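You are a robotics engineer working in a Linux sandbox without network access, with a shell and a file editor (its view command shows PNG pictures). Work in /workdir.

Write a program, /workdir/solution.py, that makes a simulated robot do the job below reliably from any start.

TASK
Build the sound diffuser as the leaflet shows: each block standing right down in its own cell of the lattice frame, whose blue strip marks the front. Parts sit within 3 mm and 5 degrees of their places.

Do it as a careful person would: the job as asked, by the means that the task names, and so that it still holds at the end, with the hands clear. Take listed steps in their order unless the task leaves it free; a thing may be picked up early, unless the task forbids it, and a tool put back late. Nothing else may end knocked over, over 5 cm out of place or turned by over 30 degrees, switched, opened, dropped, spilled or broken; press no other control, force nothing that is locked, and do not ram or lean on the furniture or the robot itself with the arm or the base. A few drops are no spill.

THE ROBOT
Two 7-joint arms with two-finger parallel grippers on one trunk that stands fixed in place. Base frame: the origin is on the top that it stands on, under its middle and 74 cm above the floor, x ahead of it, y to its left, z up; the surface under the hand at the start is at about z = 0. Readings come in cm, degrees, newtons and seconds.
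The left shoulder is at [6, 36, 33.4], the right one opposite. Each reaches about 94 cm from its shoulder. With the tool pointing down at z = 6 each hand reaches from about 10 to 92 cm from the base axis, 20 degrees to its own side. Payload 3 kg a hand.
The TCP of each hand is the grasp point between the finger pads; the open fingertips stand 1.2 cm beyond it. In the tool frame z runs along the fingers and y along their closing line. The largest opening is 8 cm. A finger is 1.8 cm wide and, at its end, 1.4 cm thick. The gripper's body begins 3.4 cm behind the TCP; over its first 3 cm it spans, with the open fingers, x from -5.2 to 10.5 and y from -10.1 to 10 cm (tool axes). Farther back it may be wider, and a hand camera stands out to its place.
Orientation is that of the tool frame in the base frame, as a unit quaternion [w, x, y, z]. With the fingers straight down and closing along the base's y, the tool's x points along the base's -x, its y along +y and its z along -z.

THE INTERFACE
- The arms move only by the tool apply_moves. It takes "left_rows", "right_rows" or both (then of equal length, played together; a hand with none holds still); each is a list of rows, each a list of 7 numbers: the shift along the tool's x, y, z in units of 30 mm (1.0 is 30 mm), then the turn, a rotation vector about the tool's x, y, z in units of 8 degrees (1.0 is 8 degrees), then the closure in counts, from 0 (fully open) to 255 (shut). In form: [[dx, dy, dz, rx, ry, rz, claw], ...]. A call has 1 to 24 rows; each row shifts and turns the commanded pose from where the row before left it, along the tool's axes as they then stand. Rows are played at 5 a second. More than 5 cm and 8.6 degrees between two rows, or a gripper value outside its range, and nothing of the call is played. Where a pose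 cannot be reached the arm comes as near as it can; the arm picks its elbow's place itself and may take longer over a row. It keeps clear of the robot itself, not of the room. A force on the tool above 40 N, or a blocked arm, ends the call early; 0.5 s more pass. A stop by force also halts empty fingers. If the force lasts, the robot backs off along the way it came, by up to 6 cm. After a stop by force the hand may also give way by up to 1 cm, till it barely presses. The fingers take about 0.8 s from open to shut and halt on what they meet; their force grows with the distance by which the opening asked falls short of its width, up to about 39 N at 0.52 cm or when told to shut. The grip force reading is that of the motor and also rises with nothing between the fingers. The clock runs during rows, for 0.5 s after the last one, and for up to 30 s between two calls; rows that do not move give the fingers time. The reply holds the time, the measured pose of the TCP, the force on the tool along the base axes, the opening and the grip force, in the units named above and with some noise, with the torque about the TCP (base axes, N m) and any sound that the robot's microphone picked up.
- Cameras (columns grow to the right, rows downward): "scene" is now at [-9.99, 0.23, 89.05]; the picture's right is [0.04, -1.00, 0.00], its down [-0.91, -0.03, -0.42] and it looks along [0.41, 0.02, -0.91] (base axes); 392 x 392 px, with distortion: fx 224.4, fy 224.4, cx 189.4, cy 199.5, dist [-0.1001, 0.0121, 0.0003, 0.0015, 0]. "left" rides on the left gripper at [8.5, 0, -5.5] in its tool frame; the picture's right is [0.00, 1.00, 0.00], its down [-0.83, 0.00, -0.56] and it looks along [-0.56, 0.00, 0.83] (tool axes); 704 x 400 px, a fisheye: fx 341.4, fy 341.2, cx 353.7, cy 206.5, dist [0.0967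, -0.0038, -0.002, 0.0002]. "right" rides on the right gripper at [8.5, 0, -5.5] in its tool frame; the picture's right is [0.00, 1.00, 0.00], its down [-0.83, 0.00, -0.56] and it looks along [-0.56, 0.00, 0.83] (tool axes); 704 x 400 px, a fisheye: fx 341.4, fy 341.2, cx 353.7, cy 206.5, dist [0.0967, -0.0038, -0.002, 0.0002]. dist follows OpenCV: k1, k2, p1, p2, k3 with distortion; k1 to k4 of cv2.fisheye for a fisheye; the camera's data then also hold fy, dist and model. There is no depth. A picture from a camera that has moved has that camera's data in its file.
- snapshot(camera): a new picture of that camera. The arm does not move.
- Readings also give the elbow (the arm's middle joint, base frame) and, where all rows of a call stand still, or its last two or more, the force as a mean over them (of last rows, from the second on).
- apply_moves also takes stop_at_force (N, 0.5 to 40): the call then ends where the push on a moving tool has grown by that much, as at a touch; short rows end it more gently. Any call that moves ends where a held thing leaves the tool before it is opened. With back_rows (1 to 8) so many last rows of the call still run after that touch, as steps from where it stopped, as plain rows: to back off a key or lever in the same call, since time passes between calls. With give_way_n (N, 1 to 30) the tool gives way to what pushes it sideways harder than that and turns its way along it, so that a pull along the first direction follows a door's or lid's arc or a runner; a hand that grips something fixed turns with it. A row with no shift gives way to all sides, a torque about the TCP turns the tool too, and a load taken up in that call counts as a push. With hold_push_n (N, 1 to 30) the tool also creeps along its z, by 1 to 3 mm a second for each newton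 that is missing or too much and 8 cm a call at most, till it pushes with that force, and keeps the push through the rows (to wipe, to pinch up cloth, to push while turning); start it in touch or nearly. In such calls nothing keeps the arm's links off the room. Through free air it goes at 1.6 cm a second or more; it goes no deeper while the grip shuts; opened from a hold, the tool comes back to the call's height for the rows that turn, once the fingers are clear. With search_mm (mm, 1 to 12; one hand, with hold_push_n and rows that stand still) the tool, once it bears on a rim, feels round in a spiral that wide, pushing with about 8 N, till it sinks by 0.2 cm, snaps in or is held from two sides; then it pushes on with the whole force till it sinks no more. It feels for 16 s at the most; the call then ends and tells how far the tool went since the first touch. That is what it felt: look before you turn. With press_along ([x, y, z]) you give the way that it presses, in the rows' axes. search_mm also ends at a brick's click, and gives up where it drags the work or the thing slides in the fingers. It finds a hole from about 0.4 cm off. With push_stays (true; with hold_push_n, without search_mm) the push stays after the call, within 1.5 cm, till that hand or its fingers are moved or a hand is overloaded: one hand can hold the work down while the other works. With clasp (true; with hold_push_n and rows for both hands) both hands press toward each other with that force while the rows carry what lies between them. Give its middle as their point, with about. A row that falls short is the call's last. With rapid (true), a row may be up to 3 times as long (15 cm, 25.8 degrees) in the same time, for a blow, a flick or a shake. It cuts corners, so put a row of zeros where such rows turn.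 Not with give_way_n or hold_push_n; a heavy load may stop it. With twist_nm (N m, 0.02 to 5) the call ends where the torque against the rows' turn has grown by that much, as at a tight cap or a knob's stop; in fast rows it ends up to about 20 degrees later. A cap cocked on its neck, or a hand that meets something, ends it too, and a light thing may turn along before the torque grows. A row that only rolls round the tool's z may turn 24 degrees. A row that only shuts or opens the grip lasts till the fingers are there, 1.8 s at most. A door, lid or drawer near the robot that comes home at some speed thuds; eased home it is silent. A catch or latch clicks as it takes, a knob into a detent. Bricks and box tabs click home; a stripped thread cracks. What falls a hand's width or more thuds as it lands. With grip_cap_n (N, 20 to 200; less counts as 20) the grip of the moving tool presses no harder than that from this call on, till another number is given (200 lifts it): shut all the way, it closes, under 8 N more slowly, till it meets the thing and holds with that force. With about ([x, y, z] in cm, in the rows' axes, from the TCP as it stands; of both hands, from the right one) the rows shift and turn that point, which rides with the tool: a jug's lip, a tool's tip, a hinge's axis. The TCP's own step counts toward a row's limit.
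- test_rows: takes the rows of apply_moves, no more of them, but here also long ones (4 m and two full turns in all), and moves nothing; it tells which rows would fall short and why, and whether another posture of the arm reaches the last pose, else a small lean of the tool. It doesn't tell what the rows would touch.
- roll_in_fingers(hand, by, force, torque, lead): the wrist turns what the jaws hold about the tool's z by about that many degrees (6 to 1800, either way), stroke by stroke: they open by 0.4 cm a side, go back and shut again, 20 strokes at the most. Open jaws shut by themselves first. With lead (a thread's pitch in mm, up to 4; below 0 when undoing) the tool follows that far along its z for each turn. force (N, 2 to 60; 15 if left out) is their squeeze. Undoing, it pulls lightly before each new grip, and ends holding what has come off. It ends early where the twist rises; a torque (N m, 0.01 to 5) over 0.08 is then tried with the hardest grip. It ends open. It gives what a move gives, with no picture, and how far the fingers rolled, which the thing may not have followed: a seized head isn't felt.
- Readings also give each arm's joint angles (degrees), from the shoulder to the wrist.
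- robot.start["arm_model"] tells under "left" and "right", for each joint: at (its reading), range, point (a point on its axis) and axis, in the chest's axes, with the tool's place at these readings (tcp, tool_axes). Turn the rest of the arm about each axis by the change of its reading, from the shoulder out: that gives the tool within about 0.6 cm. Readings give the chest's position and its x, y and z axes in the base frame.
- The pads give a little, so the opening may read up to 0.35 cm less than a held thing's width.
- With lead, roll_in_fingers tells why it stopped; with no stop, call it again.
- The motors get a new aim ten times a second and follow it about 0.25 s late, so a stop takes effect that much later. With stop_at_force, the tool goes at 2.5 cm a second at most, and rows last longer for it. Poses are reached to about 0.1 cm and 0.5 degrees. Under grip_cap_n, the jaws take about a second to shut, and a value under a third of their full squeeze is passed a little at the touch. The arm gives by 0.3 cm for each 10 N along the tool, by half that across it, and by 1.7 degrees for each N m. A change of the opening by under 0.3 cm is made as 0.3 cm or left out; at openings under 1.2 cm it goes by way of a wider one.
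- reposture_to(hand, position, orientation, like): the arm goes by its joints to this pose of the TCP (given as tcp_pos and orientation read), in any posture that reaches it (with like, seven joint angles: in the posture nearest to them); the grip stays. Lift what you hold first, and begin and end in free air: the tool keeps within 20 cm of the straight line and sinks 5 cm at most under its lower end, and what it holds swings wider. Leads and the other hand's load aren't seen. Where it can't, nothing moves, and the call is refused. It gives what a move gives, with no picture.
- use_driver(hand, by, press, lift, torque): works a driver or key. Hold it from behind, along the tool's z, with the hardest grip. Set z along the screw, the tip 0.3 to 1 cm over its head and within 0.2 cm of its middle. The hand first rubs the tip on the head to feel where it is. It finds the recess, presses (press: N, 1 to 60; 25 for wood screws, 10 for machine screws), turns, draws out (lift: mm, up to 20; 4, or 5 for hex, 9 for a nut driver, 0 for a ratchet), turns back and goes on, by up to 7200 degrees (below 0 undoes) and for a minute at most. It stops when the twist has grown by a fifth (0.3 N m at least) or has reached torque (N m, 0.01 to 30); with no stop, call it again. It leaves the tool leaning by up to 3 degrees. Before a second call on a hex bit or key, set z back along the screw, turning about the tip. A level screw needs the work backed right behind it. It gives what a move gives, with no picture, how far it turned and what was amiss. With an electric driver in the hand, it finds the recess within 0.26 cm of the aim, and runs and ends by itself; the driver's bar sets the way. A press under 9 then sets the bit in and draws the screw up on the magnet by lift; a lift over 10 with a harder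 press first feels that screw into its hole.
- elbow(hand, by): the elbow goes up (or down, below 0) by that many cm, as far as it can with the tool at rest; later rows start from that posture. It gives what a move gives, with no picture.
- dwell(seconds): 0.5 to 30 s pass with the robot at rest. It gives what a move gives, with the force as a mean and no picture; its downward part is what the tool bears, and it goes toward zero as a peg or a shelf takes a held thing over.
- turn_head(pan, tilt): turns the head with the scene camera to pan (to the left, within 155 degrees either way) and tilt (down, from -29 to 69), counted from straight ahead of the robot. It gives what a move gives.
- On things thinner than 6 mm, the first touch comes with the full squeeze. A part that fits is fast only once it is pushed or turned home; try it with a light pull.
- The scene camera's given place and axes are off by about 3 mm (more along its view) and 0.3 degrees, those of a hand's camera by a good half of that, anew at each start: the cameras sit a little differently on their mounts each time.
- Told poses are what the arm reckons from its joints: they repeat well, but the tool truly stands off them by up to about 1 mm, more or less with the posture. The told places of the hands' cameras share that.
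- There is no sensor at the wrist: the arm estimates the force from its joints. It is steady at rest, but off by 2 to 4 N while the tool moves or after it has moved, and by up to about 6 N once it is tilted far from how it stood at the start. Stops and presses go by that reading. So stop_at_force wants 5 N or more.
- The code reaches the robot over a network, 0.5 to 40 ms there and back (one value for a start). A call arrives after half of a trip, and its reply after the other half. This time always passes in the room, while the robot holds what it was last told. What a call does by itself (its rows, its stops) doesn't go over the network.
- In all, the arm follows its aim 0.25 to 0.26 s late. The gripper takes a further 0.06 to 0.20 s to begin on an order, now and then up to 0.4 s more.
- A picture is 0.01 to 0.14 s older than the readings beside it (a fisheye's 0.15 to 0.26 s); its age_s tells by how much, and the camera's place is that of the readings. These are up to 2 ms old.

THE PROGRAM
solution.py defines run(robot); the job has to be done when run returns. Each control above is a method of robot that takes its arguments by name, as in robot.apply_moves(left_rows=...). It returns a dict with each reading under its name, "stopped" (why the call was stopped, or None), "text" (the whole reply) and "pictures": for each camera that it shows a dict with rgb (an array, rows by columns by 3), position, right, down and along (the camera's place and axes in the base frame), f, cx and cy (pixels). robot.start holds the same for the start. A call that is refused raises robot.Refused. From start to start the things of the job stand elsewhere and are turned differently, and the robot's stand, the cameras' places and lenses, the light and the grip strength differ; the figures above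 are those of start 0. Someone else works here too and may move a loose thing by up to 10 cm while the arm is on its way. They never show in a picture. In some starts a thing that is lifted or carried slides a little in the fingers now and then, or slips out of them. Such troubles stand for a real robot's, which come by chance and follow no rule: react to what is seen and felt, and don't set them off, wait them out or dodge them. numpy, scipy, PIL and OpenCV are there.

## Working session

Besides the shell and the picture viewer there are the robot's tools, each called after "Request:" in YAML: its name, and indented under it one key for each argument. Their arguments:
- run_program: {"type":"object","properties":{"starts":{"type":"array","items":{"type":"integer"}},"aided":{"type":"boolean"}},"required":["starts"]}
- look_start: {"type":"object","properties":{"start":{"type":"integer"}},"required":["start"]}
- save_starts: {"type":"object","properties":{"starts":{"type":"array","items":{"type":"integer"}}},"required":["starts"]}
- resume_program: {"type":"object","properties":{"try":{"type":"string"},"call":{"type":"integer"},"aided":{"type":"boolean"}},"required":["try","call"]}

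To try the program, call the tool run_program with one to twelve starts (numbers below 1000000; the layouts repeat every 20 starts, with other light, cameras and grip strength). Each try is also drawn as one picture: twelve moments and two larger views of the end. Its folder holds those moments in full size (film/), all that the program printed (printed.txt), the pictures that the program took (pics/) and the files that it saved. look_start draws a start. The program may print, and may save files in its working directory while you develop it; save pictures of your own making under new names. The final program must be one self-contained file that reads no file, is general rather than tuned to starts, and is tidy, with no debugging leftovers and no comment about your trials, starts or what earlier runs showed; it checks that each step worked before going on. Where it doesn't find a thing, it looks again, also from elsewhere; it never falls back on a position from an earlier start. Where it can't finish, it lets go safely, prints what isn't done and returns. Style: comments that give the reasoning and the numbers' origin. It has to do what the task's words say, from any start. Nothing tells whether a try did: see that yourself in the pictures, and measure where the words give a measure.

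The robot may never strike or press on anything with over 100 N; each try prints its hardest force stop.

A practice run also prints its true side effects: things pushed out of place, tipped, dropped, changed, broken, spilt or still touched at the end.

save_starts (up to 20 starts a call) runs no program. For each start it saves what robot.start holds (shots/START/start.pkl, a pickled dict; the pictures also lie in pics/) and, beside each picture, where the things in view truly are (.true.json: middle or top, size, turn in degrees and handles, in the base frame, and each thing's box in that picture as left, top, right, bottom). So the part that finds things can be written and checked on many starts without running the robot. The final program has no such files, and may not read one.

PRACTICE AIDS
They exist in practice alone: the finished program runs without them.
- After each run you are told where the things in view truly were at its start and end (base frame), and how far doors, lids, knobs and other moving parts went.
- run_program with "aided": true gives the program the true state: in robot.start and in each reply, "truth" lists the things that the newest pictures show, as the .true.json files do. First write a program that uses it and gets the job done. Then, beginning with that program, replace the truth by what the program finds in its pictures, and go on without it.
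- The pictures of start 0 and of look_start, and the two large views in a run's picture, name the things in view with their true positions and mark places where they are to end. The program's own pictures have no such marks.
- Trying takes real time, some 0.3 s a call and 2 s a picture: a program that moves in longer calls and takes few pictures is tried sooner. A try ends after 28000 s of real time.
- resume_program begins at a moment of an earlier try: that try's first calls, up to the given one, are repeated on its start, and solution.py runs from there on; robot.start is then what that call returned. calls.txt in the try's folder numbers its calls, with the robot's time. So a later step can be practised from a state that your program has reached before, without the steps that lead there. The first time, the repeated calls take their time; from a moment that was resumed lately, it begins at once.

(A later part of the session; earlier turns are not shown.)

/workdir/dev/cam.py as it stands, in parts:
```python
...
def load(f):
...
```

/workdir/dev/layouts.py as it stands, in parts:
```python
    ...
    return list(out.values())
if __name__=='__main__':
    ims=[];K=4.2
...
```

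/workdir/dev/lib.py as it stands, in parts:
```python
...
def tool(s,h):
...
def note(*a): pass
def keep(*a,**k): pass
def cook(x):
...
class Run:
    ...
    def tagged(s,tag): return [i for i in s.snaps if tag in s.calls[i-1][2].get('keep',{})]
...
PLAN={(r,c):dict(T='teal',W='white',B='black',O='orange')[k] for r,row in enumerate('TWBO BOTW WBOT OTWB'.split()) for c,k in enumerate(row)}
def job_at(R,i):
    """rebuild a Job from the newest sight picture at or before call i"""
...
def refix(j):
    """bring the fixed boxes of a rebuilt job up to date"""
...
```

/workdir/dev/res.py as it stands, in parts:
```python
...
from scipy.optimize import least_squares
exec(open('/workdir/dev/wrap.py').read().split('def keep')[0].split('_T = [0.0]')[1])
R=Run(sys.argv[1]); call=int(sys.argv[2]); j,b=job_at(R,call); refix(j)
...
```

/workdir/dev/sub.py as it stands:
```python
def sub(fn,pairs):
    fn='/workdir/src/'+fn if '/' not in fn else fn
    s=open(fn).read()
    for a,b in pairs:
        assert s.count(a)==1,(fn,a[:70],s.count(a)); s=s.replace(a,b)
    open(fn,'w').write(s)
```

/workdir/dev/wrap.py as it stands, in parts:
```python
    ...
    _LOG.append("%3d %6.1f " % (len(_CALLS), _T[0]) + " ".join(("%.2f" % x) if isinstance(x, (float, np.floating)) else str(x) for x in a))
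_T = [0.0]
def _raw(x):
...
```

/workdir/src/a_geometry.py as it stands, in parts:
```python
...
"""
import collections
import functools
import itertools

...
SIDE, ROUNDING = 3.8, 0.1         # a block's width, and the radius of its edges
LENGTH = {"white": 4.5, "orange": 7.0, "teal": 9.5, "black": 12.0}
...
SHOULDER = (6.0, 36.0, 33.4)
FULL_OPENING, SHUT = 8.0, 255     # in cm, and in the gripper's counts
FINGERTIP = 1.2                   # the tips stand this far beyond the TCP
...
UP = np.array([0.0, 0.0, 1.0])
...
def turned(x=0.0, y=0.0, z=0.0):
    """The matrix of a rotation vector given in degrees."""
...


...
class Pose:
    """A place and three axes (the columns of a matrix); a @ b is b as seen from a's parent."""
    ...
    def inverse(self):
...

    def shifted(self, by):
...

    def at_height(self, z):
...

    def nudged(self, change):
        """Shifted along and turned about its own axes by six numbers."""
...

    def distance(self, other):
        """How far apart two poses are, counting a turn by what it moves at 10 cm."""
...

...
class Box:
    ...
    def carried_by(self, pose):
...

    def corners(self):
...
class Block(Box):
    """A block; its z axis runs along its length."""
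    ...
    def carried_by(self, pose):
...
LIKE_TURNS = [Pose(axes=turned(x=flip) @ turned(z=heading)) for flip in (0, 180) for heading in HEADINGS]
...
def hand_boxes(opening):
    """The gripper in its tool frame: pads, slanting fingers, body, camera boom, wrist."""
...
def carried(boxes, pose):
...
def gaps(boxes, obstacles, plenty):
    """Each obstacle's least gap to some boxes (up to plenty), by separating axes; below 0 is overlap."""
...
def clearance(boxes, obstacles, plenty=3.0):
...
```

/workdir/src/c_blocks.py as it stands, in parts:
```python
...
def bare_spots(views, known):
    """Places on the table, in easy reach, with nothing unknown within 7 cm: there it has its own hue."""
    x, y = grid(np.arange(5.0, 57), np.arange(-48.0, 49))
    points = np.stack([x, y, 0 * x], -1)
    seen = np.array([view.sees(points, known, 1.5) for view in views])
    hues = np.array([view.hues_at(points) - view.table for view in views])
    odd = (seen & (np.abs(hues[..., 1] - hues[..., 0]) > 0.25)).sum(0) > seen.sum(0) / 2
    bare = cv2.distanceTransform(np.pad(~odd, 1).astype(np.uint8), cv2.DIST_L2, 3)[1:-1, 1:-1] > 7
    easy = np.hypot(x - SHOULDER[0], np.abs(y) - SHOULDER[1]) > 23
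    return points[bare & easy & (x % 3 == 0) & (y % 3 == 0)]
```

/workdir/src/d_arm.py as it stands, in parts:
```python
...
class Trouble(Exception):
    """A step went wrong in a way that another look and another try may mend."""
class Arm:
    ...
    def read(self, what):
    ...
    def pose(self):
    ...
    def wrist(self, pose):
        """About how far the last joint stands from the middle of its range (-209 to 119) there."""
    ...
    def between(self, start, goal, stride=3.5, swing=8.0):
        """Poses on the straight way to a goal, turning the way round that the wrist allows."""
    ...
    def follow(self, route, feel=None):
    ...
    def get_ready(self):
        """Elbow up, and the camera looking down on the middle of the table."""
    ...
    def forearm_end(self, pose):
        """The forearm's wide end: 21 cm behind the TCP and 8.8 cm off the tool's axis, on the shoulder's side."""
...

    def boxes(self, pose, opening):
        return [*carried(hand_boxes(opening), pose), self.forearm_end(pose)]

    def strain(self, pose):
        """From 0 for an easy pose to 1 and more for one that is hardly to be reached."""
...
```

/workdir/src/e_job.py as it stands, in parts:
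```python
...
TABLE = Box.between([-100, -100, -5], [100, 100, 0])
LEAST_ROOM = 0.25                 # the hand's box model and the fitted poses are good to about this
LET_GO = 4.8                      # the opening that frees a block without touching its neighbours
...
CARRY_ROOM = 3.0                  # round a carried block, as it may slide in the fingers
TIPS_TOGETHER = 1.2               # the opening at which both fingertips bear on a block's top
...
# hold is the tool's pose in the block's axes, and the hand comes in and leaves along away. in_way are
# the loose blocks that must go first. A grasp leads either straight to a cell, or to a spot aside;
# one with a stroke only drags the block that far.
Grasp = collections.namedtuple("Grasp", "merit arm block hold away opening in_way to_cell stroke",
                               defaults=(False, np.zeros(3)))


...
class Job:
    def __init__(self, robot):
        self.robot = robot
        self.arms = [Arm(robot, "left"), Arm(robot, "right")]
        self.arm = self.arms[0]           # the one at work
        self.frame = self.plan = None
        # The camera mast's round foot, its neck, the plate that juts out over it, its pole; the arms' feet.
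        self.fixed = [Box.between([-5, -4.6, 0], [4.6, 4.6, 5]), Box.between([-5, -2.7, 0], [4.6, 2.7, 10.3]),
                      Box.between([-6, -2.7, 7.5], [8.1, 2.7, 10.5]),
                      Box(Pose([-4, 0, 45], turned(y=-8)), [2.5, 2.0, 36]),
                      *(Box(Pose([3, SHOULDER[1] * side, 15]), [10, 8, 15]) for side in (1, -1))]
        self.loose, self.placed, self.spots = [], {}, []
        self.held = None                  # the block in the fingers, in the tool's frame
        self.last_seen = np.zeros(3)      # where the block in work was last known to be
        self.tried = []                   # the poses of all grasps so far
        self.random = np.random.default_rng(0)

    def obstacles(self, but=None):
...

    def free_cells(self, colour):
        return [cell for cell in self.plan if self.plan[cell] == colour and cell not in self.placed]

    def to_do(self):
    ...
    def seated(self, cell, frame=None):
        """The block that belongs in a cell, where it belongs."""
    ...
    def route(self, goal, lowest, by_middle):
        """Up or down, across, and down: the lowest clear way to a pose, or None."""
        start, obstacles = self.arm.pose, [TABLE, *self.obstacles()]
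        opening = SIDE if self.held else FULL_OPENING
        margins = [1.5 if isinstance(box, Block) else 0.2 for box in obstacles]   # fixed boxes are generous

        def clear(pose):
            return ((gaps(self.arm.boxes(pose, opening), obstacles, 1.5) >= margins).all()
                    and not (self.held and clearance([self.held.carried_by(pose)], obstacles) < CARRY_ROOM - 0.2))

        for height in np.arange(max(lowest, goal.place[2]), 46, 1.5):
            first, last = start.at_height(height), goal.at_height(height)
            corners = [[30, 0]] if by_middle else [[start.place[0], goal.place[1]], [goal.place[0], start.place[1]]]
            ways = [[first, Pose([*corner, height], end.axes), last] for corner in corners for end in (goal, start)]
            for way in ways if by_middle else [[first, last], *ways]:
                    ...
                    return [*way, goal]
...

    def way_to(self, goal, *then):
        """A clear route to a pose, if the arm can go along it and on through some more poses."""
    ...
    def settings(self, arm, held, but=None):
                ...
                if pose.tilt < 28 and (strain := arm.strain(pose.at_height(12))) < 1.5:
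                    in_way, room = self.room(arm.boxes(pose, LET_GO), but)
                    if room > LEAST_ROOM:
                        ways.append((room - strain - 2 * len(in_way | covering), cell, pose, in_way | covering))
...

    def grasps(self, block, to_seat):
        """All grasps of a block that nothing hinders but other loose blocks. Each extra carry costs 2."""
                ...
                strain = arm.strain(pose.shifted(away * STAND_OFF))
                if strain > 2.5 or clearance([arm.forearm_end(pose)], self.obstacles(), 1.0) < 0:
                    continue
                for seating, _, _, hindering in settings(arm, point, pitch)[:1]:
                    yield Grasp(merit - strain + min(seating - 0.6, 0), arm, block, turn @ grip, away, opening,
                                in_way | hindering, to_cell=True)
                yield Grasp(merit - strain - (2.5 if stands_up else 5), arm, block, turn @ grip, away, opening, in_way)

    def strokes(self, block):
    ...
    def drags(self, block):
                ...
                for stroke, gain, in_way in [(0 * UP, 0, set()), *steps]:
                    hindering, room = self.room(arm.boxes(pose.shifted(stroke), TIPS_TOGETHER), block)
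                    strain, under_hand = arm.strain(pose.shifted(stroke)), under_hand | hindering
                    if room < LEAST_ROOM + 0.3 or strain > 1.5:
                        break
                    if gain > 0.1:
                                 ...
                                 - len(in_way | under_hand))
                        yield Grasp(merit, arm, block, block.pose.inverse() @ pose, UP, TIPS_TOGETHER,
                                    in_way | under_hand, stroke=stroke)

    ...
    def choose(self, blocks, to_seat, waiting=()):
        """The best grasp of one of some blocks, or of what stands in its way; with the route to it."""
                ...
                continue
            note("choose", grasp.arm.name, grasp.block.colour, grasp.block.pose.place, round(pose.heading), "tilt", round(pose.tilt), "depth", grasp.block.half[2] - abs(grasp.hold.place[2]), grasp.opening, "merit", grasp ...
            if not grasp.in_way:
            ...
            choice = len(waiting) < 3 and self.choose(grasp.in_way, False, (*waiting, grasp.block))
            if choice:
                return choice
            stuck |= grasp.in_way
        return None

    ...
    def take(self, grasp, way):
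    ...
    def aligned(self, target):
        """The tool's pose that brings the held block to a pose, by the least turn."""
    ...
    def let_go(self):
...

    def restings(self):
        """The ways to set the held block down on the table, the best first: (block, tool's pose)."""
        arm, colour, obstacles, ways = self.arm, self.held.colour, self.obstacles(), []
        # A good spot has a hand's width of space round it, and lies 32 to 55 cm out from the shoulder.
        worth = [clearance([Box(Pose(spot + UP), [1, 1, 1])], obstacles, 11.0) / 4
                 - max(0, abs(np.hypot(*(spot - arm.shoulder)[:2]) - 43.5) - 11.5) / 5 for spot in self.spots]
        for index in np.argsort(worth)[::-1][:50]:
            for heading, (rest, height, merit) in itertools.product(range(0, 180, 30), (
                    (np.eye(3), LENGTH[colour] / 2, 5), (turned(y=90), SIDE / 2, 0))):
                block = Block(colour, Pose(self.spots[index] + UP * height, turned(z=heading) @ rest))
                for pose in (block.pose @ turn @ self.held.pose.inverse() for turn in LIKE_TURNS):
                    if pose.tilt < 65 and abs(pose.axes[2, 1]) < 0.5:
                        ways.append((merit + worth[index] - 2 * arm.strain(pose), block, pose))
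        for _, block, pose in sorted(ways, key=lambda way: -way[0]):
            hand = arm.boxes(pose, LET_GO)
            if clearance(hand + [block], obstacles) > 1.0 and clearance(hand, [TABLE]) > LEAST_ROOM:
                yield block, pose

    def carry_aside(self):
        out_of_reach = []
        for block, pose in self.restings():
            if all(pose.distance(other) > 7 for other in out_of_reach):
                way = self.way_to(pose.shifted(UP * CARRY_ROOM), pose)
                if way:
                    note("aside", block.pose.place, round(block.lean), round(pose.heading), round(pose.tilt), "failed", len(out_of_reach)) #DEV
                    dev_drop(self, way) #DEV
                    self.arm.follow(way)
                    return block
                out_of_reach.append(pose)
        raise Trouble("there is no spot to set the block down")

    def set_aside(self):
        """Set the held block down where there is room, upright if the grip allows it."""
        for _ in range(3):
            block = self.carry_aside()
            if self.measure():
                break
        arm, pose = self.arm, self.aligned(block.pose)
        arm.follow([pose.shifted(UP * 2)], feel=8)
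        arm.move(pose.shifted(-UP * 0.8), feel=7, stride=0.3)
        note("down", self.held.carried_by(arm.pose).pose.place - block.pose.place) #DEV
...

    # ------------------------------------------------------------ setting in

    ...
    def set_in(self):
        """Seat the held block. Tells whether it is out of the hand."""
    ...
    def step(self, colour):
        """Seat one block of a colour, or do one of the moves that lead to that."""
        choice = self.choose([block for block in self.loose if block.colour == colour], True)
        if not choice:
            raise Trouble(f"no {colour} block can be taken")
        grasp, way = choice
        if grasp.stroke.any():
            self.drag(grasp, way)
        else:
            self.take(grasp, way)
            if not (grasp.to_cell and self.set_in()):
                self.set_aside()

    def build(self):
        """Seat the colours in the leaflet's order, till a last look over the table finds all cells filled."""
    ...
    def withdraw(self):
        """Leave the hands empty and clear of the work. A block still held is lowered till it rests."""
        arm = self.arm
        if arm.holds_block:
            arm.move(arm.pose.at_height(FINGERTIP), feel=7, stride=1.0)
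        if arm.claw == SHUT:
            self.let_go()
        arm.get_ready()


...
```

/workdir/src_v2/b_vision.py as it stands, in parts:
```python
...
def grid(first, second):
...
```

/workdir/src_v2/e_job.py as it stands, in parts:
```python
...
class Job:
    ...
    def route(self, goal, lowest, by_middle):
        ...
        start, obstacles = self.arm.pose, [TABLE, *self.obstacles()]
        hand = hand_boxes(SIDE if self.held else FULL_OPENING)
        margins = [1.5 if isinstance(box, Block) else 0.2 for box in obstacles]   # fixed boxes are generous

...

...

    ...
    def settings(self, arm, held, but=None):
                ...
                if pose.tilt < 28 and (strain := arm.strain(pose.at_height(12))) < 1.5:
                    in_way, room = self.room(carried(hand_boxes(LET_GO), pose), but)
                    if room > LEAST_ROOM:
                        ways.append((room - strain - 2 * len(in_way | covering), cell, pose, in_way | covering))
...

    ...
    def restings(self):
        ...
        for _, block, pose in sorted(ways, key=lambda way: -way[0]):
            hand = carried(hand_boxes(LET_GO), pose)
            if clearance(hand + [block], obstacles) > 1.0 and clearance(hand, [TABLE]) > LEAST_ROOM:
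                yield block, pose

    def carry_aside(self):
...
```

```bash
cd /workdir; cat > /tmp/e.py <<'E'
exec(open('/workdir/dev/sub.py').read())
sub('d_arm.py',[
('''    def boxes(self, pose, opening):
        return [*carried(hand_boxes(opening), pose), self.forearm_end(pose)]

''',''),
])
sub('e_job.py',[
('''LEAST_ROOM = 0.25 ''','''# The camera mast's round foot, its neck, the plate that juts out over it, its pole; the arms' feet.
ROBOT_PARTS = [Box.between([-5, -4.6, 0], [4.6, 4.6, 5]), Box.between([-5, -2.7, 0], [4.6, 2.7, 10.3]),
               Box.between([-6, -2.7, 7.5], [8.1, 2.7, 10.5]), Box(Pose([-4, 0, 45], turned(y=-8)), [2.5, 2.0, 36]),
               *(Box(Pose([3, SHOULDER[1] * side, 15]), [10, 8, 15]) for side in (1, -1))]
LEAST_ROOM = 0.25 '''),
('''        # The camera mast's round foot, its neck, the plate that juts out over it, its pole; the arms' feet.
        self.fixed = [Box.between([-5, -4.6, 0], [4.6, 4.6, 5]), Box.between([-5, -2.7, 0], [4.6, 2.7, 10.3]),
                      Box.between([-6, -2.7, 7.5], [8.1, 2.7, 10.5]),
                      Box(Pose([-4, 0, 45], turned(y=-8)), [2.5, 2.0, 36]),
                      *(Box(Pose([3, SHOULDER[1] * side, 15]), [10, 8, 15]) for side in (1, -1))]
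        self.loose, self.placed, self.spots = [], {}, []
''','''        self.fixed, self.loose, self.placed, self.spots = list(ROBOT_PARTS), [], {}, []
'''),
('''    def free_cells(self, colour):
''','''    def forearm_is_clear(self, arm, pose):
        """With the hand tilted, the forearm comes down among tall things. The robot itself it avoids unasked."""
        return clearance([arm.forearm_end(pose)], self.obstacles()[len(ROBOT_PARTS):], 1.0) > 0

    def free_cells(self, colour):
'''),
('''        opening = SIDE if self.held else FULL_OPENING
''','''        hand = hand_boxes(SIDE if self.held else FULL_OPENING)
'''),
('''gaps(self.arm.boxes(pose, opening), obstacles, 1.5) >= margins).all()
''','''gaps(carried(hand, pose), obstacles, 1.5) >= margins).all() and self.forearm_is_clear(self.arm, pose)
'''),
('''in_way, room = self.room(arm.boxes(pose, LET_GO), but)
                    if room > LEAST_ROOM:''','''in_way, room = self.room(carried(hand_boxes(LET_GO), pose), but)
                    if room > LEAST_ROOM and self.forearm_is_clear(arm, pose):'''),
('clearance([arm.forearm_end(pose)], self.obstacles(), 1.0) < 0:','not self.forearm_is_clear(arm, pose):'),
('''                    hindering, room = self.room(arm.boxes(pose.shifted(stroke), TIPS_TOGETHER), block)
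                    strain, under_hand = arm.strain(pose.shifted(stroke)), under_hand | hindering
                    if room < LEAST_ROOM + 0.3 or strain > 1.5:
''','''                    there = pose.shifted(stroke)
                    hindering, room = self.room(carried(hand, there), block)
                    strain, under_hand = arm.strain(there), under_hand | hindering
                    if room < LEAST_ROOM + 0.3 or strain > 1.5 or not self.forearm_is_clear(arm, there):
'''),
('''            hand = arm.boxes(pose, LET_GO)
            if clearance(hand + [block], obstacles) > 1.0 and clearance(hand, [TABLE]) > LEAST_ROOM:
''','''            hand = carried(hand_boxes(LET_GO), pose)
            if (clearance(hand + [block], obstacles) > 1.0 and clearance(hand, [TABLE]) > LEAST_ROOM
                    and self.forearm_is_clear(arm, pose)):
'''),
])
E
python3 /tmp/e.py
cat > /tmp/a.py <<'E'
# how well does a strain threshold predict test_rows?
exec(open('/workdir/dev/lib.py').read())
import os
rows=[]
for r in sorted(glob.glob('/workdir/runs/019_*')+glob.glob('/workdir/runs/02[0-3]_*')):
    R=Run(os.path.basename(r)); last=R.start; j=Job(_Rb)
    for n,k,rep in R.calls:
        if n=='test_rows':
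            h=list(k)[0][:-5]; a=j.arms[h=='right']; P=tool(last,h); S=[];W=[]
            for row in k[h+'_rows']:
                P=P.nudged(np.r_[np.array(row[:3])*3,np.array(row[3:6])*8]); S.append(a.strain(P)-(a.wrist(P)/170)**4); W.append(abs(a.wrist(P)))
            rows.append((max(S),max(W),'fall short' not in rep['text']))
        elif rep and 'left_tcp_pos' in rep: last=rep
rows=np.array(rows); print(len(rows))
for lo,hi in ((0,.01),(.01,.3),(.3,.6),(.6,.9),(.9,1.2),(1.2,1.6),(1.6,2),(2,9)):
    print(lo,hi,[(int(m.sum()),round(float(rows[m,2].mean()),2)) if m.any() else '-' for a,b in ((0,130),(130,155),(155,190)) for m in [(rows[:,0]>=lo)&(rows[:,0]<hi)&(rows[:,1]>=a)&(rows[:,1]<b)]])
E
python3 /tmp/a.py
```

```text
1174
0 0.01 [(645, 0.96), (73, 0.82), (64, 0.88)]
0.01 0.3 [(27, 1.0), (2, 1.0), (1, 1.0)]
0.3 0.6 [(13, 1.0), (1, 1.0), (1, 1.0)]
0.6 0.9 [(36, 0.08), (1, 1.0), '-']
0.9 1.2 [(7, 0.57), (1, 1.0), '-']
1.2 1.6 [(35, 0.03), '-', '-']
1.6 2 [(66, 0.0), '-', '-']
2 9 [(200, 0.0), '-', (1, 0.0)]
```

```bash
cd /workdir; cat > dev/sim.py <<'E'
# offline planner test: python3 dev/sim.py first last [v] : random drops, perfect sight, reach by strain
exec(open('/workdir/dev/lib.py').read())
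import sys,os,copy
if not os.path.exists('/tmp/lay.pkl'):
    exec(open('/workdir/dev/wrap.py').read().split('def keep')[0].split('_T = [0.0]')[1]); out={}
    for r in sorted(glob.glob('/workdir/runs/01[5-9]_*')+glob.glob('/workdir/runs/020_*')):
        n=os.path.basename(r)
        try: R=Run(n); j,b=job_at(R,R.tagged('sight')[0]); out[int(n.split('start')[1])%20]=_raw([j.frame,j.fixed[-1],j.loose])
        except Exception: pass
    pickle.dump(out,open('/tmp/lay.pkl','wb'))
LAY=pickle.load(open('/tmp/lay.pkl','rb')); V=len(sys.argv)>3; LOG=[]
def note(*a):
    if a[0] in ('choose','aside','TROUBLE','carry'): LOG.append(' '.join('%.2f'%x if isinstance(x,float) else str(x) for x in a))
def dev_drop(*a): pass
class FArm(Arm):
    def __init__(s,*a): super().__init__(*a); s.p=Pose(); s.o=8; s.get_ready()
    pose=property(lambda s:s.p); opening=property(lambda s:s.o)
    def repose(s,goal,like): s.p=goal
    def move(s,goal,feel=None,stride=0): s.p=goal.shifted(UP*0.8*(stride==0.3)); return True
    def grip(s,o): s.claw=round(SHUT*(1-o/8)); s.o=o or 3.8
    def look(s): return 1
    def reaches(s,route):
        s.tests[0]+=1
        return all(s.strain(p)-(s.wrist(p)/170)**4<0.6 and abs(s.wrist(p))<172 for a,b in zip([s.p,*route],route) for p in s.between(a,b,6,20))
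    tests=[0]
def fit_block(b,*a): return b,1
class FJob(Job):
    def sight(s,b): return True
    def measure(s): return 1
    def lower_into(s,c): s.arm.p=s.aligned(s.seated(c).pose); return True
    def survey(s):
        if s.back: s.loose.append(s.back); s.back=None
        s.arm.get_ready()
    def drag(s,g,w):
        b=g.block.carried_by(Pose(g.stroke)); s.back=settle(b,s.obstacles(but=g.block)); super().drag(g,w)
def settle(b,obs):
    b=Block(b.colour,b.pose.at_height(np.abs(b.pose.axes[2])@b.half))
    while clearance([b],obs)<-0.35 and b.pose.place[2]<16: b=b.carried_by(Pose(UP*0.1))
    return b
def scenario(n):
    r=np.random.default_rng(n); s=sorted(LAY)[n%len(LAY)]; f,sheet,loose=cook(LAY[s]); j=FJob(_Rb); j.arms=[FArm(_Rb,'left'),FArm(_Rb,'right')]; j.arm=j.arms[r.integers(2)]; j.back=None
    j.frame,j.plan,j.loose=f,PLAN,loose; j.fixed+=[sheet]; refix(j)
    class Bare:
        table=0
        def sees(s,p,*a): return np.ones(p.shape[:-1],bool)
        def hues_at(s,p): return 0*p
    j.spots=bare_spots([Bare()],[]); j.robot=type('R',(),dict(Refused=KeyError))
    for _ in range(r.integers(16)):
        col=j.to_do()[0]; c=j.free_cells(col); c=c[r.integers(len(c))]; b=min((b for b in j.loose if b.colour==col),key=lambda b:np.linalg.norm(b.pose.place-j.seated(c).pose.place)+r.random()*10); j.loose.remove(b); j.placed[c]=j.seated(c)
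    col=j.to_do()[0]; c=j.free_cells(col); c=c[r.integers(len(c))]; b=min((b for b in j.loose if b.colour==col),key=lambda b:np.linalg.norm(b.pose.place-j.seated(c).pose.place)); j.loose.remove(b)
    while True:
        p=b.pose.place+r.random()*(j.seated(c).pose.place-b.pose.place)+r.normal(0,5,3)
        d=Block(col,Pose(p,turned(z=r.uniform(0,360))@turned(y=90*(r.random()<(0.65 if col=='white' else 0.9)))))
        d=settle(d,j.obstacles()); low=d.corners()[:,2].min()
        under=Box(Pose([*d.pose.place[:2],low]),[.3,.3,.6])
        if low<0.1 or (clearance([under],[*j.fixed[6:8],*j.placed.values()])<0): break
    j.loose.append(d); return j,d,s
if __name__=='__main__':
  res=[]
  for n in range(int(sys.argv[1]),int(sys.argv[2])):
    j,d,s=scenario(n); col=d.colour; need=len(j.free_cells(col)); t=time.time(); LOG.clear(); FArm.tests[0]=0
    todo=j.to_do; j.to_do=lambda:[c for c in todo() if c==col]; desc=f'{n} lay {s} placed {len(j.placed)} {col} {(j.frame.inverse()@d.pose).place.round()} lean {round(d.lean)}'
    try: j.build(); ok=True
    except GiveUp as e: ok=False
    extra=sum(l.startswith('choose') and 'in_way 0' in l for l in LOG)-need; res.append((ok,extra,time.time()-t))
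    if not ok or extra>3 or V: print(desc,'OK' if ok else 'FAIL','extra',extra,'drags',sum('ASIDE [' in l for l in LOG),'tests',FArm.tests[0],'cpu',round(time.time()-t),[l for l in LOG if 'TROU' in l][-1:],flush=True)
    if V: print('\n'.join(l[:150] for l in LOG[:int(sys.argv[3])]))
  res=np.array(res); print('fails',(res[:,0]==0).sum(),'of',len(res),'extra',np.bincount(res[res[:,0]==1,1].astype(int)),'cpu',res[:,2].mean().round())
E
export OMP_NUM_THREADS=1 OPENBLAS_NUM_THREADS=1; python3 dev/sim.py 0 1 12; (timeout 540 python3 dev/sim.py 1 40 > /tmp/s1.txt 2>&1 &  timeout 540 python3 dev/sim.py 40 80 > /tmp/s2.txt 2>&1; wait); cat /tmp/s1.txt /tmp/s2.txt | cut -c1-200
```

```text
0 lay 0 placed 10 teal [-7. 19.  2.] lean 90 FAIL extra 19 drags 0 tests 480 cpu 12 []
choose right teal [29.54 25.46  4.74] 8 tilt 0 depth 2.00 5.60 merit 1.43 cell  in_way 0 failed 0
carry (0, 0) 90 height 19.00 4 merit 1.00
choose right teal [18.27 21.36  1.9 ] 122 tilt 6 depth 1.50 5.60 merit -3.74 ASIDE  in_way 0 failed 0
aside [27.  21.   1.9] 90 -30 6 failed 0
choose right teal [27.  21.   1.9] 150 tilt 6 depth 1.50 5.60 merit -3.70 ASIDE  in_way 0 failed 0
aside [24.  21.   1.9] 90 120 6 failed 0
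choose right teal [24.  21.   1.9] 120 tilt 6 depth 1.50 5.60 merit -3.70 ASIDE  in_way 0 failed 0
aside [24.  21.   1.9] 90 120 6 failed 0
choose right teal [24.  21.   1.9] 120 tilt 6 depth 4.75 5.60 merit -3.70 ASIDE  in_way 0 failed 0
aside [24.  21.   1.9] 90 120 6 failed 0
choose right teal [24.  21.   1.9] 120 tilt 6 depth 1.50 5.60 merit -3.70 ASIDE  in_way 0 failed 4
aside [24.  21.   1.9] 90 120 6 failed 0
fails 1 of 1 extra [] cpu 12.0
1 lay 1 placed 8 teal [ -1. -17.   2.] lean 90 OK extra 7 drags 0 tests 31 cpu 15 []
12 lay 12 placed 4 orange [-9. 24.  2.] lean 90 OK extra 5 drags 0 tests 18 cpu 9 []
19 lay 5 placed 6 orange [ -0. -20.   2.] lean 90 OK extra 6 drags 0 tests 37 cpu 6 []
24 lay 10 placed 5 orange [ 0. -8.  8.] lean 90 OK extra 5 drags 0 tests 32 cpu 8 []
32 lay 4 placed 2 white [-9. 20.  2.] lean 90 OK extra 9 drags 0 tests 23 cpu 8 []
35 lay 7 placed 5 orange [-4. -6.  5.] lean 90 OK extra 5 drags 1 tests 19 cpu 12 []
36 lay 8 placed 2 white [-15.  22.   2.] lean 90 OK extra 4 drags 0 tests 14 cpu 4 []
38 lay 10 placed 7 orange [-6. 18.  2.] lean 90 FAIL extra 19 drags 0 tests 142 cpu 10 []
fails 1 of 39 extra [ 6  9 11  5  1  3  1  1  0  1] cpu 7.0
41 lay 16 placed 15 black [11. 17.  2.] lean 90 OK extra 4 drags 0 tests 18 cpu 3 []
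44 lay 2 placed 1 white [-20.  12.   2.] lean 90 OK extra 4 drags 0 tests 15 cpu 6 []
49 lay 7 placed 5 orange [ 1. 17.  2.] lean 90 OK extra 5 drags 0 tests 18 cpu 8 []
59 lay 3 placed 9 teal [7. 0. 8.] lean 90 OK extra 5 drags 4 tests 16 cpu 38 []
63 lay 7 placed 8 teal [  4. -18.   2.] lean 90 OK extra 6 drags 0 tests 22 cpu 11 []
65 lay 9 placed 0 white [-16.   1.   2.] lean 90 OK extra 4 drags 0 tests 17 cpu 9 []
69 lay 16 placed 9 teal [ 3. -5.  8.] lean 90 OK extra 6 drags 1 tests 66 cpu 18 []
70 lay 0 placed 6 orange [-8.  6. 10.] lean 90 FAIL extra 0 drags 0 tests 3 cpu 21 ['TROUBLE there is no spot to set the block down']
76 lay 6 placed 12 black [10. 20.  2.] lean 90 OK extra 7 drags 0 tests 23 cpu 10 []
fails 1 of 40 extra [ 8 12 10  1  3  2  2  1] cpu 7.0
```

```bash
cd /workdir; export OMP_NUM_THREADS=1 OPENBLAS_NUM_THREADS=1; for n in 1 32 76 38 70; do python3 dev/sim.py $n $((n+1)) 24 | grep -v "^carry\|^fails" | sed 's/choose //; s/depth.*merit//; s/in_way/w/; s/failed/f/' | cut -c1-110; done
```

```text
1 lay 1 placed 8 teal [ -1. -17.   2.] lean 90 OK extra 7 drags 0 tests 31 cpu 14 []
left teal [39.49 14.09  4.84] -162 tilt 12  1.24 cell  w 0 f 0
left teal [ 38.38 -25.36   4.76] -88 tilt 0  1.22 cell  w 0 f 0
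left teal [39.48 23.41  4.8 ] 16 tilt 0  0.34 cell  w 0 f 0
right teal [ 33.96 -19.65   1.9 ] -30 tilt 42  -6.72 ASIDE  w 2 f 0
right black [ 46.78 -19.11   6.  ] 86 tilt 0  -0.70 ASIDE  w 0 f 0
aside [15. 12.  6.] 0 120 0 f 0
right teal [ 33.96 -19.65   1.9 ] -30 tilt 42  -4.72 ASIDE  w 1 f 0
right black [ 42.89 -31.27   5.99] 17 tilt 0  -0.71 ASIDE  w 0 f 0
aside [ 45. -27.   6.] 0 60 0 f 0
right teal [ 33.96 -19.65   1.9 ] -30 tilt 42  -4.72 ASIDE  w 1 f 0
right black [ 45. -27.   6.] 60 tilt 0  -0.70 ASIDE  w 0 f 0
aside [ 45. -27.   6.] 0 60 0 f 0
right teal [ 33.96 -19.65   1.9 ] -30 tilt 42  -4.72 ASIDE  w 1 f 0
right black [ 45. -27.   6.] -30 tilt 0  -0.77 ASIDE  w 0 f 0
aside [ 45. -27.   6.] 0 60 0 f 0
right teal [ 33.96 -19.65   1.9 ] -30 tilt 42  -4.72 ASIDE  w 1 f 0
right black [ 45. -27.   6.] 150 tilt 0  -0.79 ASIDE  w 0 f 0
aside [ 45. -27.   6.] 0 60 0 f 0
right teal [ 33.96 -19.65   1.9 ] -30 tilt 42  -4.72 ASIDE  w 1 f 0
left black [ 45. -27.   6.] -120 tilt 0  -0.87 ASIDE  w 0 f 0
aside [39. 39.  6.] 0 -30 0 f 0
32 lay 4 placed 2 white [-9. 20.  2.] lean 90 OK extra 9 drags 0 tests 23 cpu 7 []
right white [21.38 25.94  2.29] 130 tilt 0  1.15 cell  w 0 f 0
right white [26.05 22.49  1.9 ] 147 tilt 18  -6.10 ASIDE  w 1 f 0
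right orange [32.53 24.58  3.51] -172 tilt 0  -2.94 ASIDE  w 0 f 0
aside [15.  12.   3.5] 0 120 0 f 0
right white [26.05 22.49  1.9 ] 147 tilt 18  -4.10 ASIDE  w 0 f 0
aside [15.   3.   1.9] 90 60 18 f 0
right white [15.   3.   1.9] 60 tilt 6  -3.72 ASIDE  w 0 f 0
aside [15.  -3.   1.9] 90 -180 6 f 0
right white [15.  -3.   1.9] -180 tilt 6  -3.71 ASIDE  w 0 f 0
aside [15.  -3.   1.9] 90 -180 6 f 0
right white [15.  -3.   1.9] 180 tilt 6  -3.72 ASIDE  w 0 f 0
aside [15.  -3.   1.9] 90 120 6 f 0
right white [15.  -3.   1.9] 120 tilt 6  -3.70 ASIDE  w 0 f 0
aside [15.   0.   1.9] 90 150 6 f 0
right white [15.   0.   1.9] 150 tilt 6  -3.70 ASIDE  w 0 f 0
aside [15.   0.   1.9] 90 150 6 f 0
left white [15.   0.   1.9] -30 tilt 30  -4.58 ASIDE  w 0 f 0
aside [ 15.  -12.    1.9] 90 -150 30 f 0
left white [ 15.  -12.    1.9] 30 tilt 30  -3.69 ASIDE  w 0 f 0
aside [39.   39.    2.25] 0 30 60 f 0
left white [39.   39.    2.25] -60 tilt 12  0.83 cell  w 0 f 0
76 lay 6 placed 12 black [10. 20.  2.] lean 90 OK extra 7 drags 0 tests 23 cpu 9 []
right black [ 46.69 -22.58   6.14] 92 tilt 0  1.80 cell  w 0 f 0
right black [ 48.85 -32.61   5.99] 85 tilt 0  1.80 cell  w 0 f 0
right black [36.17 22.17  6.09] 71 tilt 0  1.79 cell  w 0 f 0
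right black [44.34 12.88  1.9 ] 13 tilt 6  -3.75 ASIDE  w 0 f 0
aside [24.  15.   1.9] 90 120 6 f 0
right black [24.  15.   1.9] 120 tilt 6  -3.70 ASIDE  w 0 f 0
aside [24.  15.   1.9] 90 120 6 f 0
right black [24.  15.   1.9] 120 tilt 6  -3.70 ASIDE  w 0 f 0
aside [24.  15.   1.9] 90 120 6 f 0
right black [24.  15.   1.9] 120 tilt 18  -4.10 ASIDE  w 0 f 0
aside [24.  15.   1.9] 90 120 18 f 0
right black [24.  15.   1.9] 120 tilt 18  -4.10 ASIDE  w 0 f 0
aside [24.  15.   1.9] 90 120 18 f 0
left black [24.  15.   1.9] -60 tilt 6  -3.70 ASIDE  w 0 f 0
aside [42.  30.   1.9] 90 -60 6 f 0
left black [42.  30.   1.9] -60 tilt 42  -2.60 ASIDE  w 0 f 0
aside [39. 30.  6.] 0 -90 48 f 0
left black [39. 30.  6.] -90 tilt 0  1.80 cell  w 0 f 0
38 lay 10 placed 7 orange [-6. 18.  2.] lean 90 FAIL extra 19 drags 0 tests 142 cpu 9 []
right orange [24.57 20.21  1.9 ] -11 tilt 6  -4.04 ASIDE  w 0 f 0
aside [12.  12.   1.9] 90 90 6 f 0
right orange [12.  12.   1.9] 90 tilt 6  -3.70 ASIDE  w 0 f 0
aside [12.  12.   1.9] 90 90 6 f 0
right orange [12.  12.   1.9] 90 tilt 6  -3.70 ASIDE  w 0 f 0
aside [12.  12.   1.9] 90 120 6 f 0
right orange [12.  12.   1.9] 120 tilt 6  -3.70 ASIDE  w 0 f 0
aside [12.  12.   1.9] 90 120 6 f 0
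right orange [12.  12.   1.9] 120 tilt 6  -3.70 ASIDE  w 0 f 0
aside [12.  12.   1.9] 90 120 6 f 0
right orange [12.  12.   1.9] 120 tilt 18  -4.13 ASIDE  w 0 f 0
aside [12.  12.   1.9] 90 120 18 f 0
right orange [12.  12.   1.9] -60 tilt 6  -4.72 ASIDE  w 0 f 0
aside [12.  12.   1.9] 90 90 6 f 0
right orange [12.  12.   1.9] 90 tilt 18  -4.10 ASIDE  w 0 f 0
aside [12.  12.   1.9] 90 120 18 f 0
right orange [12.  12.   1.9] -60 tilt 18  -5.18 ASIDE  w 0 f 1
aside [12.  12.   1.9] 90 120 18 f 0
right orange [12.  12.   1.9] 120 tilt 6  -3.70 ASIDE  w 0 f 3
aside [12.  12.   1.9] 90 120 6 f 0
right orange [12.  12.   1.9] 120 tilt 6  -3.70 ASIDE  w 0 f 3
aside [12.  12.   1.9] 90 120 6 f 0
right orange [12.  12.   1.9] 120 tilt 18  -4.13 ASIDE  w 0 f 3
aside [12.  12.   1.9] 90 120 18 f 0
70 lay 0 placed 6 orange [-8.  6. 10.] lean 90 FAIL extra 0 drags 0 tests 3 cpu 17 ['TROUBLE there is no spot 
left orange [ 22.28 -20.25   3.55] 175 tilt 12  1.38 cell  w 0 f 0
right orange [17.04  9.15 10.1 ] 22 tilt 42  -2.80 ASIDE  w 0 f 0
TROUBLE there is no spot to set the block down
TROUBLE there is no spot to set the block down
TROUBLE there is no spot to set the block down
TROUBLE there is no spot to set the block down
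TROUBLE there is no spot to set the block down
TROUBLE there is no spot to set the block down
TROUBLE there is no spot to set the block down
TROUBLE there is no spot to set the block down
TROUBLE there is no spot to set the block down
TROUBLE there is no spot to set the block down
TROUBLE there is no spot to set the block down
TROUBLE there is no spot to set the block down
TROUBLE there is no spot to set the block down
TROUBLE there is no spot to set the block down
TROUBLE there is no spot to set the block down
TROUBLE there is no spot to set the block down
TROUBLE there is no spot to set the block down
TROUBLE there is no spot to set the block down
TROUBLE there is no spot to set the block down
TROUBLE there is no spot to set the block down
```

```bash
cd /workdir; cat > /tmp/e.py <<'E'
exec(open('/workdir/dev/sub.py').read())
s=open('/workdir/src/e_job.py').read()
old=s[s.index('    def restings(self):'):s.index('    # ------------------------------------------------------------ setting in')]
new='''    def restings(self):
        """The ways to set the held block down on the table, the best first: (block, tool's pose)."""
        arm, colour, obstacles, ways = self.arm, self.held.colour, self.obstacles() + self.kept_free, []
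        for spot in self.spots:
            space = clearance([Box(Pose(spot + UP), [1, 1, 1])], obstacles, 11.0)      # up to half a hand's width
            for heading, (rest, height, merit) in itertools.product(range(0, 180, 30) if space > 2 else (), (
                    (np.eye(3), LENGTH[colour] / 2, 5), (turned(y=90), SIDE / 2, 0))):
                block = Block(colour, Pose(spot + UP * height, turned(z=heading) @ rest))
                for pose in (block.pose @ turn @ self.held.pose.inverse() for turn in LIKE_TURNS):
                    if pose.tilt < 65 and abs(pose.axes[2, 1]) < 0.5 and (strain := arm.strain(pose)) < 1.2:
                        ways.append((merit + space / 4 - 3 * strain, block, pose))

        @functools.cache
        def leads_on(block):
            """A block that has to be laid down should lie where the next grasp can stand it up."""
            return block.lean < 45 or any(grasp.purpose == "stand" and not grasp.in_way and grasp.merit > -3.6
                                          for grasp in self.grasps(block, False))

        poor = []
        for _, block, pose in sorted(ways, key=lambda way: -way[0]):
            hand = carried(hand_boxes(LET_GO), pose)
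            if (clearance(hand + [block], obstacles) > 1.0 and clearance(hand, [TABLE]) > LEAST_ROOM
                    and self.forearm_is_clear(arm, pose)):
                if leads_on(block):
                    yield block, pose
                else:
                    poor.append((block, pose))
        yield from poor

    def carry_aside(self):
        """Bring the held block over a spot. Returns it as it is to rest there."""
        out_of_reach = []
        for block, pose in self.restings():
            if all(pose.distance(other) > 7 for other in out_of_reach):
                way = self.way_to(pose.shifted(UP * CARRY_ROOM), pose)
                if way:
                    note("aside", block.pose.place, round(block.lean), round(pose.heading), round(pose.tilt), "failed", len(out_of_reach)) #DEV
                    dev_drop(self, way) #DEV
                    self.arm.follow(way)
                    return block
                out_of_reach.append(pose)
        self.put_down()
        raise Trouble("there is no spot to set the block down")

    def put_down(self):
        """Lower the held block where the hand is, till it rests, and let go."""
        self.arm.move(self.arm.pose.at_height(FINGERTIP), feel=7, stride=1.0)
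        self.let_go()

    def set_aside(self):
        """Set the held block down where there is room, upright if the grip allows it."""
        for _ in range(3):
            block = self.carry_aside()
            if self.measure():
                break
        arm, pose = self.arm, self.aligned(block.pose)
        arm.follow([pose.shifted(UP * 2)], feel=8)
        arm.move(pose.shifted(-UP * 0.8), feel=7, stride=0.3)
        note("down", self.held.carried_by(arm.pose).pose.place - block.pose.place) #DEV
        self.let_go()
        if not self.sight(block):
            raise Trouble("the block did not stay where it was set down")
        self.loose.append(block)

'''
sub('e_job.py',[(old,new),
('''# the loose blocks that must go first. A grasp leads either straight to a cell, or to a spot aside;
# one with a stroke only drags the block that far.
Grasp = collections.namedtuple("Grasp", "merit arm block hold away opening in_way to_cell stroke",
                               defaults=(False, np.zeros(3)))
''','''# the loose blocks that must go first. The purpose is to "seat" the block, to "stand" or "lay" it on a
# spot aside, or to "drag" it by the stroke.
Grasp = collections.namedtuple("Grasp", "purpose merit arm block hold away opening in_way stroke",
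                               defaults=[np.zeros(3)])
'''),
('''        self.tried = []   ''','''        self.kept_free = []               # the room that a grasp needs which waits for a block to be moved
        self.tried = []   '''),
('''                    yield Grasp(merit - strain + min(seating - 0.6, 0), arm, block, turn @ grip, away, opening,
                                in_way | hindering, to_cell=True)
                yield Grasp(merit - strain - (2.5 if stands_up else 5), arm, block, turn @ grip, away, opening, in_way)
''','''                    yield Grasp("seat", merit - strain + min(seating - 0.6, 0), arm, block, turn @ grip, away,
                                opening, in_way | hindering)
                purpose, cost = ("stand", 2.5) if stands_up else ("lay", 6)
                yield Grasp(purpose, merit - strain - cost, arm, block, turn @ grip, away, opening, in_way)
'''),
('if strain > 2.5 or not','if strain > 1.8 or not'),
('''yield Grasp(merit, arm, block, block.pose.inverse() @ pose, UP, TIPS_TOGETHER,
                                    in_way | under_hand, stroke=stroke)''','''yield Grasp("drag", merit, arm, block, block.pose.inverse() @ pose, UP, TIPS_TOGETHER,
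                                    in_way | under_hand, stroke)'''),
('''"cell" if grasp.to_cell else "ASIDE", grasp''','''grasp.purpose, grasp'''),
('''            if choice:
                return choice
''','''            if choice:
                self.kept_free += [box for there in (pose, end) for box in carried(hand_boxes(grasp.opening), there)]
                return choice
'''),
('''        choice = self.choose([block for block in self.loose if block.colour == colour], True)
''','''        self.kept_free = []
        choice = self.choose([block for block in self.loose if block.colour == colour], True)
'''),
('if grasp.stroke.any():\n            self.drag','if grasp.purpose == "drag":\n            self.drag'),
('if not (grasp.to_cell and self.set_in()):','if not (grasp.purpose == "seat" and self.set_in()):'),
('''        """Leave the hands empty and clear of the work. A block still held is lowered till it rests."""
        arm = self.arm
        if arm.holds_block:
            arm.move(arm.pose.at_height(FINGERTIP), feel=7, stride=1.0)
        if arm.claw == SHUT:
            self.let_go()
        arm.get_ready()
''','''        """Leave the hands empty and clear of the work."""
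        if self.arm.holds_block:
            with contextlib.suppress(Trouble):
                self.put_down()
        if self.arm.claw == SHUT:
            self.let_go()
        self.arm.get_ready()
'''),
])
sub('a_geometry.py',[('import collections\n','import collections\nimport contextlib\n')])
E
python3 /tmp/e.py; sed -i "s/'ASIDE \[' in l/' drag \[' in l/" dev/sim.py
python3 - <<'E'
s=open('/workdir/dev/sim.py').read()
s=s.replace("    def survey(s):\n","    def take(s,g,w): s.was=g.block; super().take(g,w)\n    def put_down(s): s.back=s.was; s.let_go()\n    def survey(s):\n")
open('/workdir/dev/sim.py','w').write(s)
E
export OMP_NUM_THREADS=1 OPENBLAS_NUM_THREADS=1; (timeout 570 python3 dev/sim.py 0 40 > /tmp/s1.txt 2>&1 &  timeout 570 python3 dev/sim.py 40 80 > /tmp/s2.txt 2>&1; wait); cat /tmp/s1.txt /tmp/s2.txt | cut -c1-200
```

```text
0 lay 0 placed 10 teal [-7. 19.  2.] lean 90 OK extra 15 drags 0 tests 48 cpu 18 []
fails 0 of 40 extra [ 6 11 14  8  0  0  0  0  0  0  0  0  0  0  0  1] cpu 7.0
49 lay 7 placed 5 orange [ 1. 17.  2.] lean 90 OK extra 4 drags 0 tests 20 cpu 16 []
59 lay 3 placed 9 teal [7. 0. 8.] lean 90 OK extra 5 drags 4 tests 16 cpu 42 []
70 lay 0 placed 6 orange [-8.  6. 10.] lean 90 FAIL extra 10 drags 0 tests 67 cpu 15 ['TROUBLE there is no spot to set the block down']
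fails 1 of 40 extra [ 8 13 15  1  1  1] cpu 7.0
```

```bash
cd /workdir; export OMP_NUM_THREADS=1 OPENBLAS_NUM_THREADS=1; for n in 0 70 59; do python3 dev/sim.py $n $((n+1)) 16 | grep -v "^carry\|^fails" | sed 's/choose //; s/depth.*merit//; s/in_way/w/; s/failed/f/' | cut -c1-110; done
```

```text
0 lay 0 placed 10 teal [-7. 19.  2.] lean 90 OK extra 15 drags 0 tests 48 cpu 15 []
right teal [29.54 25.46  4.74] 8 tilt 0  1.43 seat  w 0 f 0
right teal [18.27 21.36  1.9 ] 122 tilt 6  -4.74 lay  w 0 f 0
aside [27.  24.   1.9] 90 30 6 f 0
right teal [27.  24.   1.9] 30 tilt 30  -3.06 stand  w 0 f 0
aside [27.  24.   1.9] 90 30 30 f 0
right teal [27.  24.   1.9] 30 tilt 30  -3.84 stand  w 0 f 0
aside [30.  27.   1.9] 90 30 30 f 0
right teal [30.  27.   1.9] -150 tilt 30  -3.09 stand  w 0 f 0
aside [30.  27.   1.9] 90 -150 30 f 0
right teal [30.  27.   1.9] 30 tilt 30  -3.72 stand  w 0 f 0
aside [27.  24.   1.9] 90 30 30 f 0
right teal [27.  24.   1.9] -150 tilt 30  -3.86 stand  w 0 f 0
aside [30.  27.   1.9] 90 -150 30 f 0
right teal [30.  27.   1.9] 30 tilt 6  -4.77 lay  w 0 f 0
aside [27.  24.   1.9] 90 30 6 f 0
70 lay 0 placed 6 orange [-8.  6. 10.] lean 90 FAIL extra 10 drags 0 tests 67 cpu 13 ['TROUBLE there is no spo
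left orange [ 22.28 -20.25   3.55] 175 tilt 12  1.38 seat  w 0 f 0
right orange [17.04  9.15 10.1 ] 22 tilt 42  -2.80 stand  w 0 f 0
TROUBLE there is no spot to set the block down
right orange [17.04  9.15 10.1 ] -158 tilt 42  -3.08 stand  w 0 f 0
TROUBLE there is no spot to set the block down
right orange [17.04  9.15 10.1 ] 22 tilt 30  -3.86 stand  w 0 f 0
TROUBLE there is no spot to set the block down
right orange [17.04  9.15 10.1 ] -158 tilt 6  -4.75 lay  w 0 f 0
TROUBLE there is no spot to set the block down
right orange [17.04  9.15 10.1 ] -158 tilt 6  -4.75 lay  w 0 f 0
TROUBLE there is no spot to set the block down
right orange [17.04  9.15 10.1 ] 22 tilt 42  -2.80 stand  w 0 f 0
TROUBLE there is no spot to set the block down
right orange [17.04  9.15 10.1 ] 22 tilt 6  -4.81 lay  w 0 f 0
TROUBLE there is no spot to set the block down
59 lay 3 placed 9 teal [7. 0. 8.] lean 90 OK extra 5 drags 4 tests 16 cpu 35 []
right teal [39.12 22.78  4.78] 163 tilt 12  1.29 seat  w 0 f 0
right teal [ 40.56 -25.34   4.72] -1 tilt 0  1.08 seat  w 0 f 0
right teal [42.02 -2.59  7.6 ] 45 tilt 0  -1.25 drag [ 5.05 19.35] w 1 f 0
right black [45.84 17.43  6.06] 117 tilt 0  -0.70 stand  w 0 f 0
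aside [27. 24.  6.] 0 120 0 f 0
right teal [42.02 -2.59  7.6 ] 45 tilt 0  -0.25 drag [ 6.06 23.22] w 1 f 0
right black [46.36 24.42  6.11] 81 tilt 0  -0.70 stand  w 0 f 0
aside [15. 12.  6.] 0 120 0 f 0
right teal [42.02 -2.59  7.6 ] 45 tilt 0  0.75 drag [ 6.06 23.22] w 0 f 0
right teal [48.08 20.63  1.9 ] 90 tilt 0  1.55 drag [-5.69  5.62] w 0 f 0
left teal [42.38 26.25  1.9 ] -101 tilt 42  -2.60 stand  w 0 f 0
aside [39.   33.    4.75] 0 -90 48 f 0
left teal [39.   33.    4.75] -90 tilt 0  1.80 seat  w 0 f 0
```

```bash
cd /workdir; cat > /tmp/e.py <<'E'
exec(open('/workdir/dev/sub.py').read())
sub('c_blocks.py',[('''    """Places on the table, in easy reach, with nothing unknown within 7 cm: there it has its own hue."""
    x, y = grid(np.arange(5.0, 57), np.arange(-48.0, 49))
''','''    """Places on the table, 3 cm apart, with nothing unknown within 7 cm: there it has its own hue."""
    x, y = grid(np.arange(-4.0, 62), np.arange(-48.0, 49))
'''),
('''    easy = np.hypot(x - SHOULDER[0], np.abs(y) - SHOULDER[1]) > 23
    return points[bare & easy & (x % 3 == 0) & (y % 3 == 0)]''','''    return points[bare & (x % 3 == 0) & (y % 3 == 0)]''')])
E
python3 /tmp/e.py
export OMP_NUM_THREADS=1 OPENBLAS_NUM_THREADS=1; (python3 dev/sim.py 0 100 > /tmp/s1.txt 2>&1 &  python3 dev/sim.py 100 200 > /tmp/s2.txt 2>&1; wait); cat /tmp/s1.txt /tmp/s2.txt | cut -c1-200
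```

```text
Still running in the background as job /tmp/bash_jobs.1000/a723921158bd (pid 6181).
```

```bash
cat /tmp/s1.txt /tmp/s2.txt | cut -c1-200
```

```text
49 lay 7 placed 5 orange [ 1. 17.  2.] lean 90 OK extra 4 drags 0 tests 20 cpu 16 []
59 lay 3 placed 9 teal [7. 0. 8.] lean 90 OK extra 5 drags 4 tests 16 cpu 44 []
fails 0 of 100 extra [23 31 35  9  1  1] cpu 8.0
129 lay 3 placed 6 orange [ 8. -7.  5.] lean 90 OK extra 5 drags 3 tests 16 cpu 46 []
167 lay 16 placed 1 white [  2. -11.   3.] lean 90 OK extra 6 drags 2 tests 21 cpu 37 []
187 lay 5 placed 4 orange [1. 0. 5.] lean 90 FAIL extra 18 drags 0 tests 82 cpu 130 []
190 lay 8 placed 8 teal [ 8. -2.  5.] lean 90 FAIL extra -1 drags 0 tests 6 cpu 32 ['TROUBLE no teal block can be taken']
195 lay 16 placed 0 white [-1. -4.  5.] lean 90 OK extra 10 drags 2 tests 45 cpu 38 []
fails 2 of 100 extra [21 41 25  8  0  1  1  0  0  0  1] cpu 9.0
```

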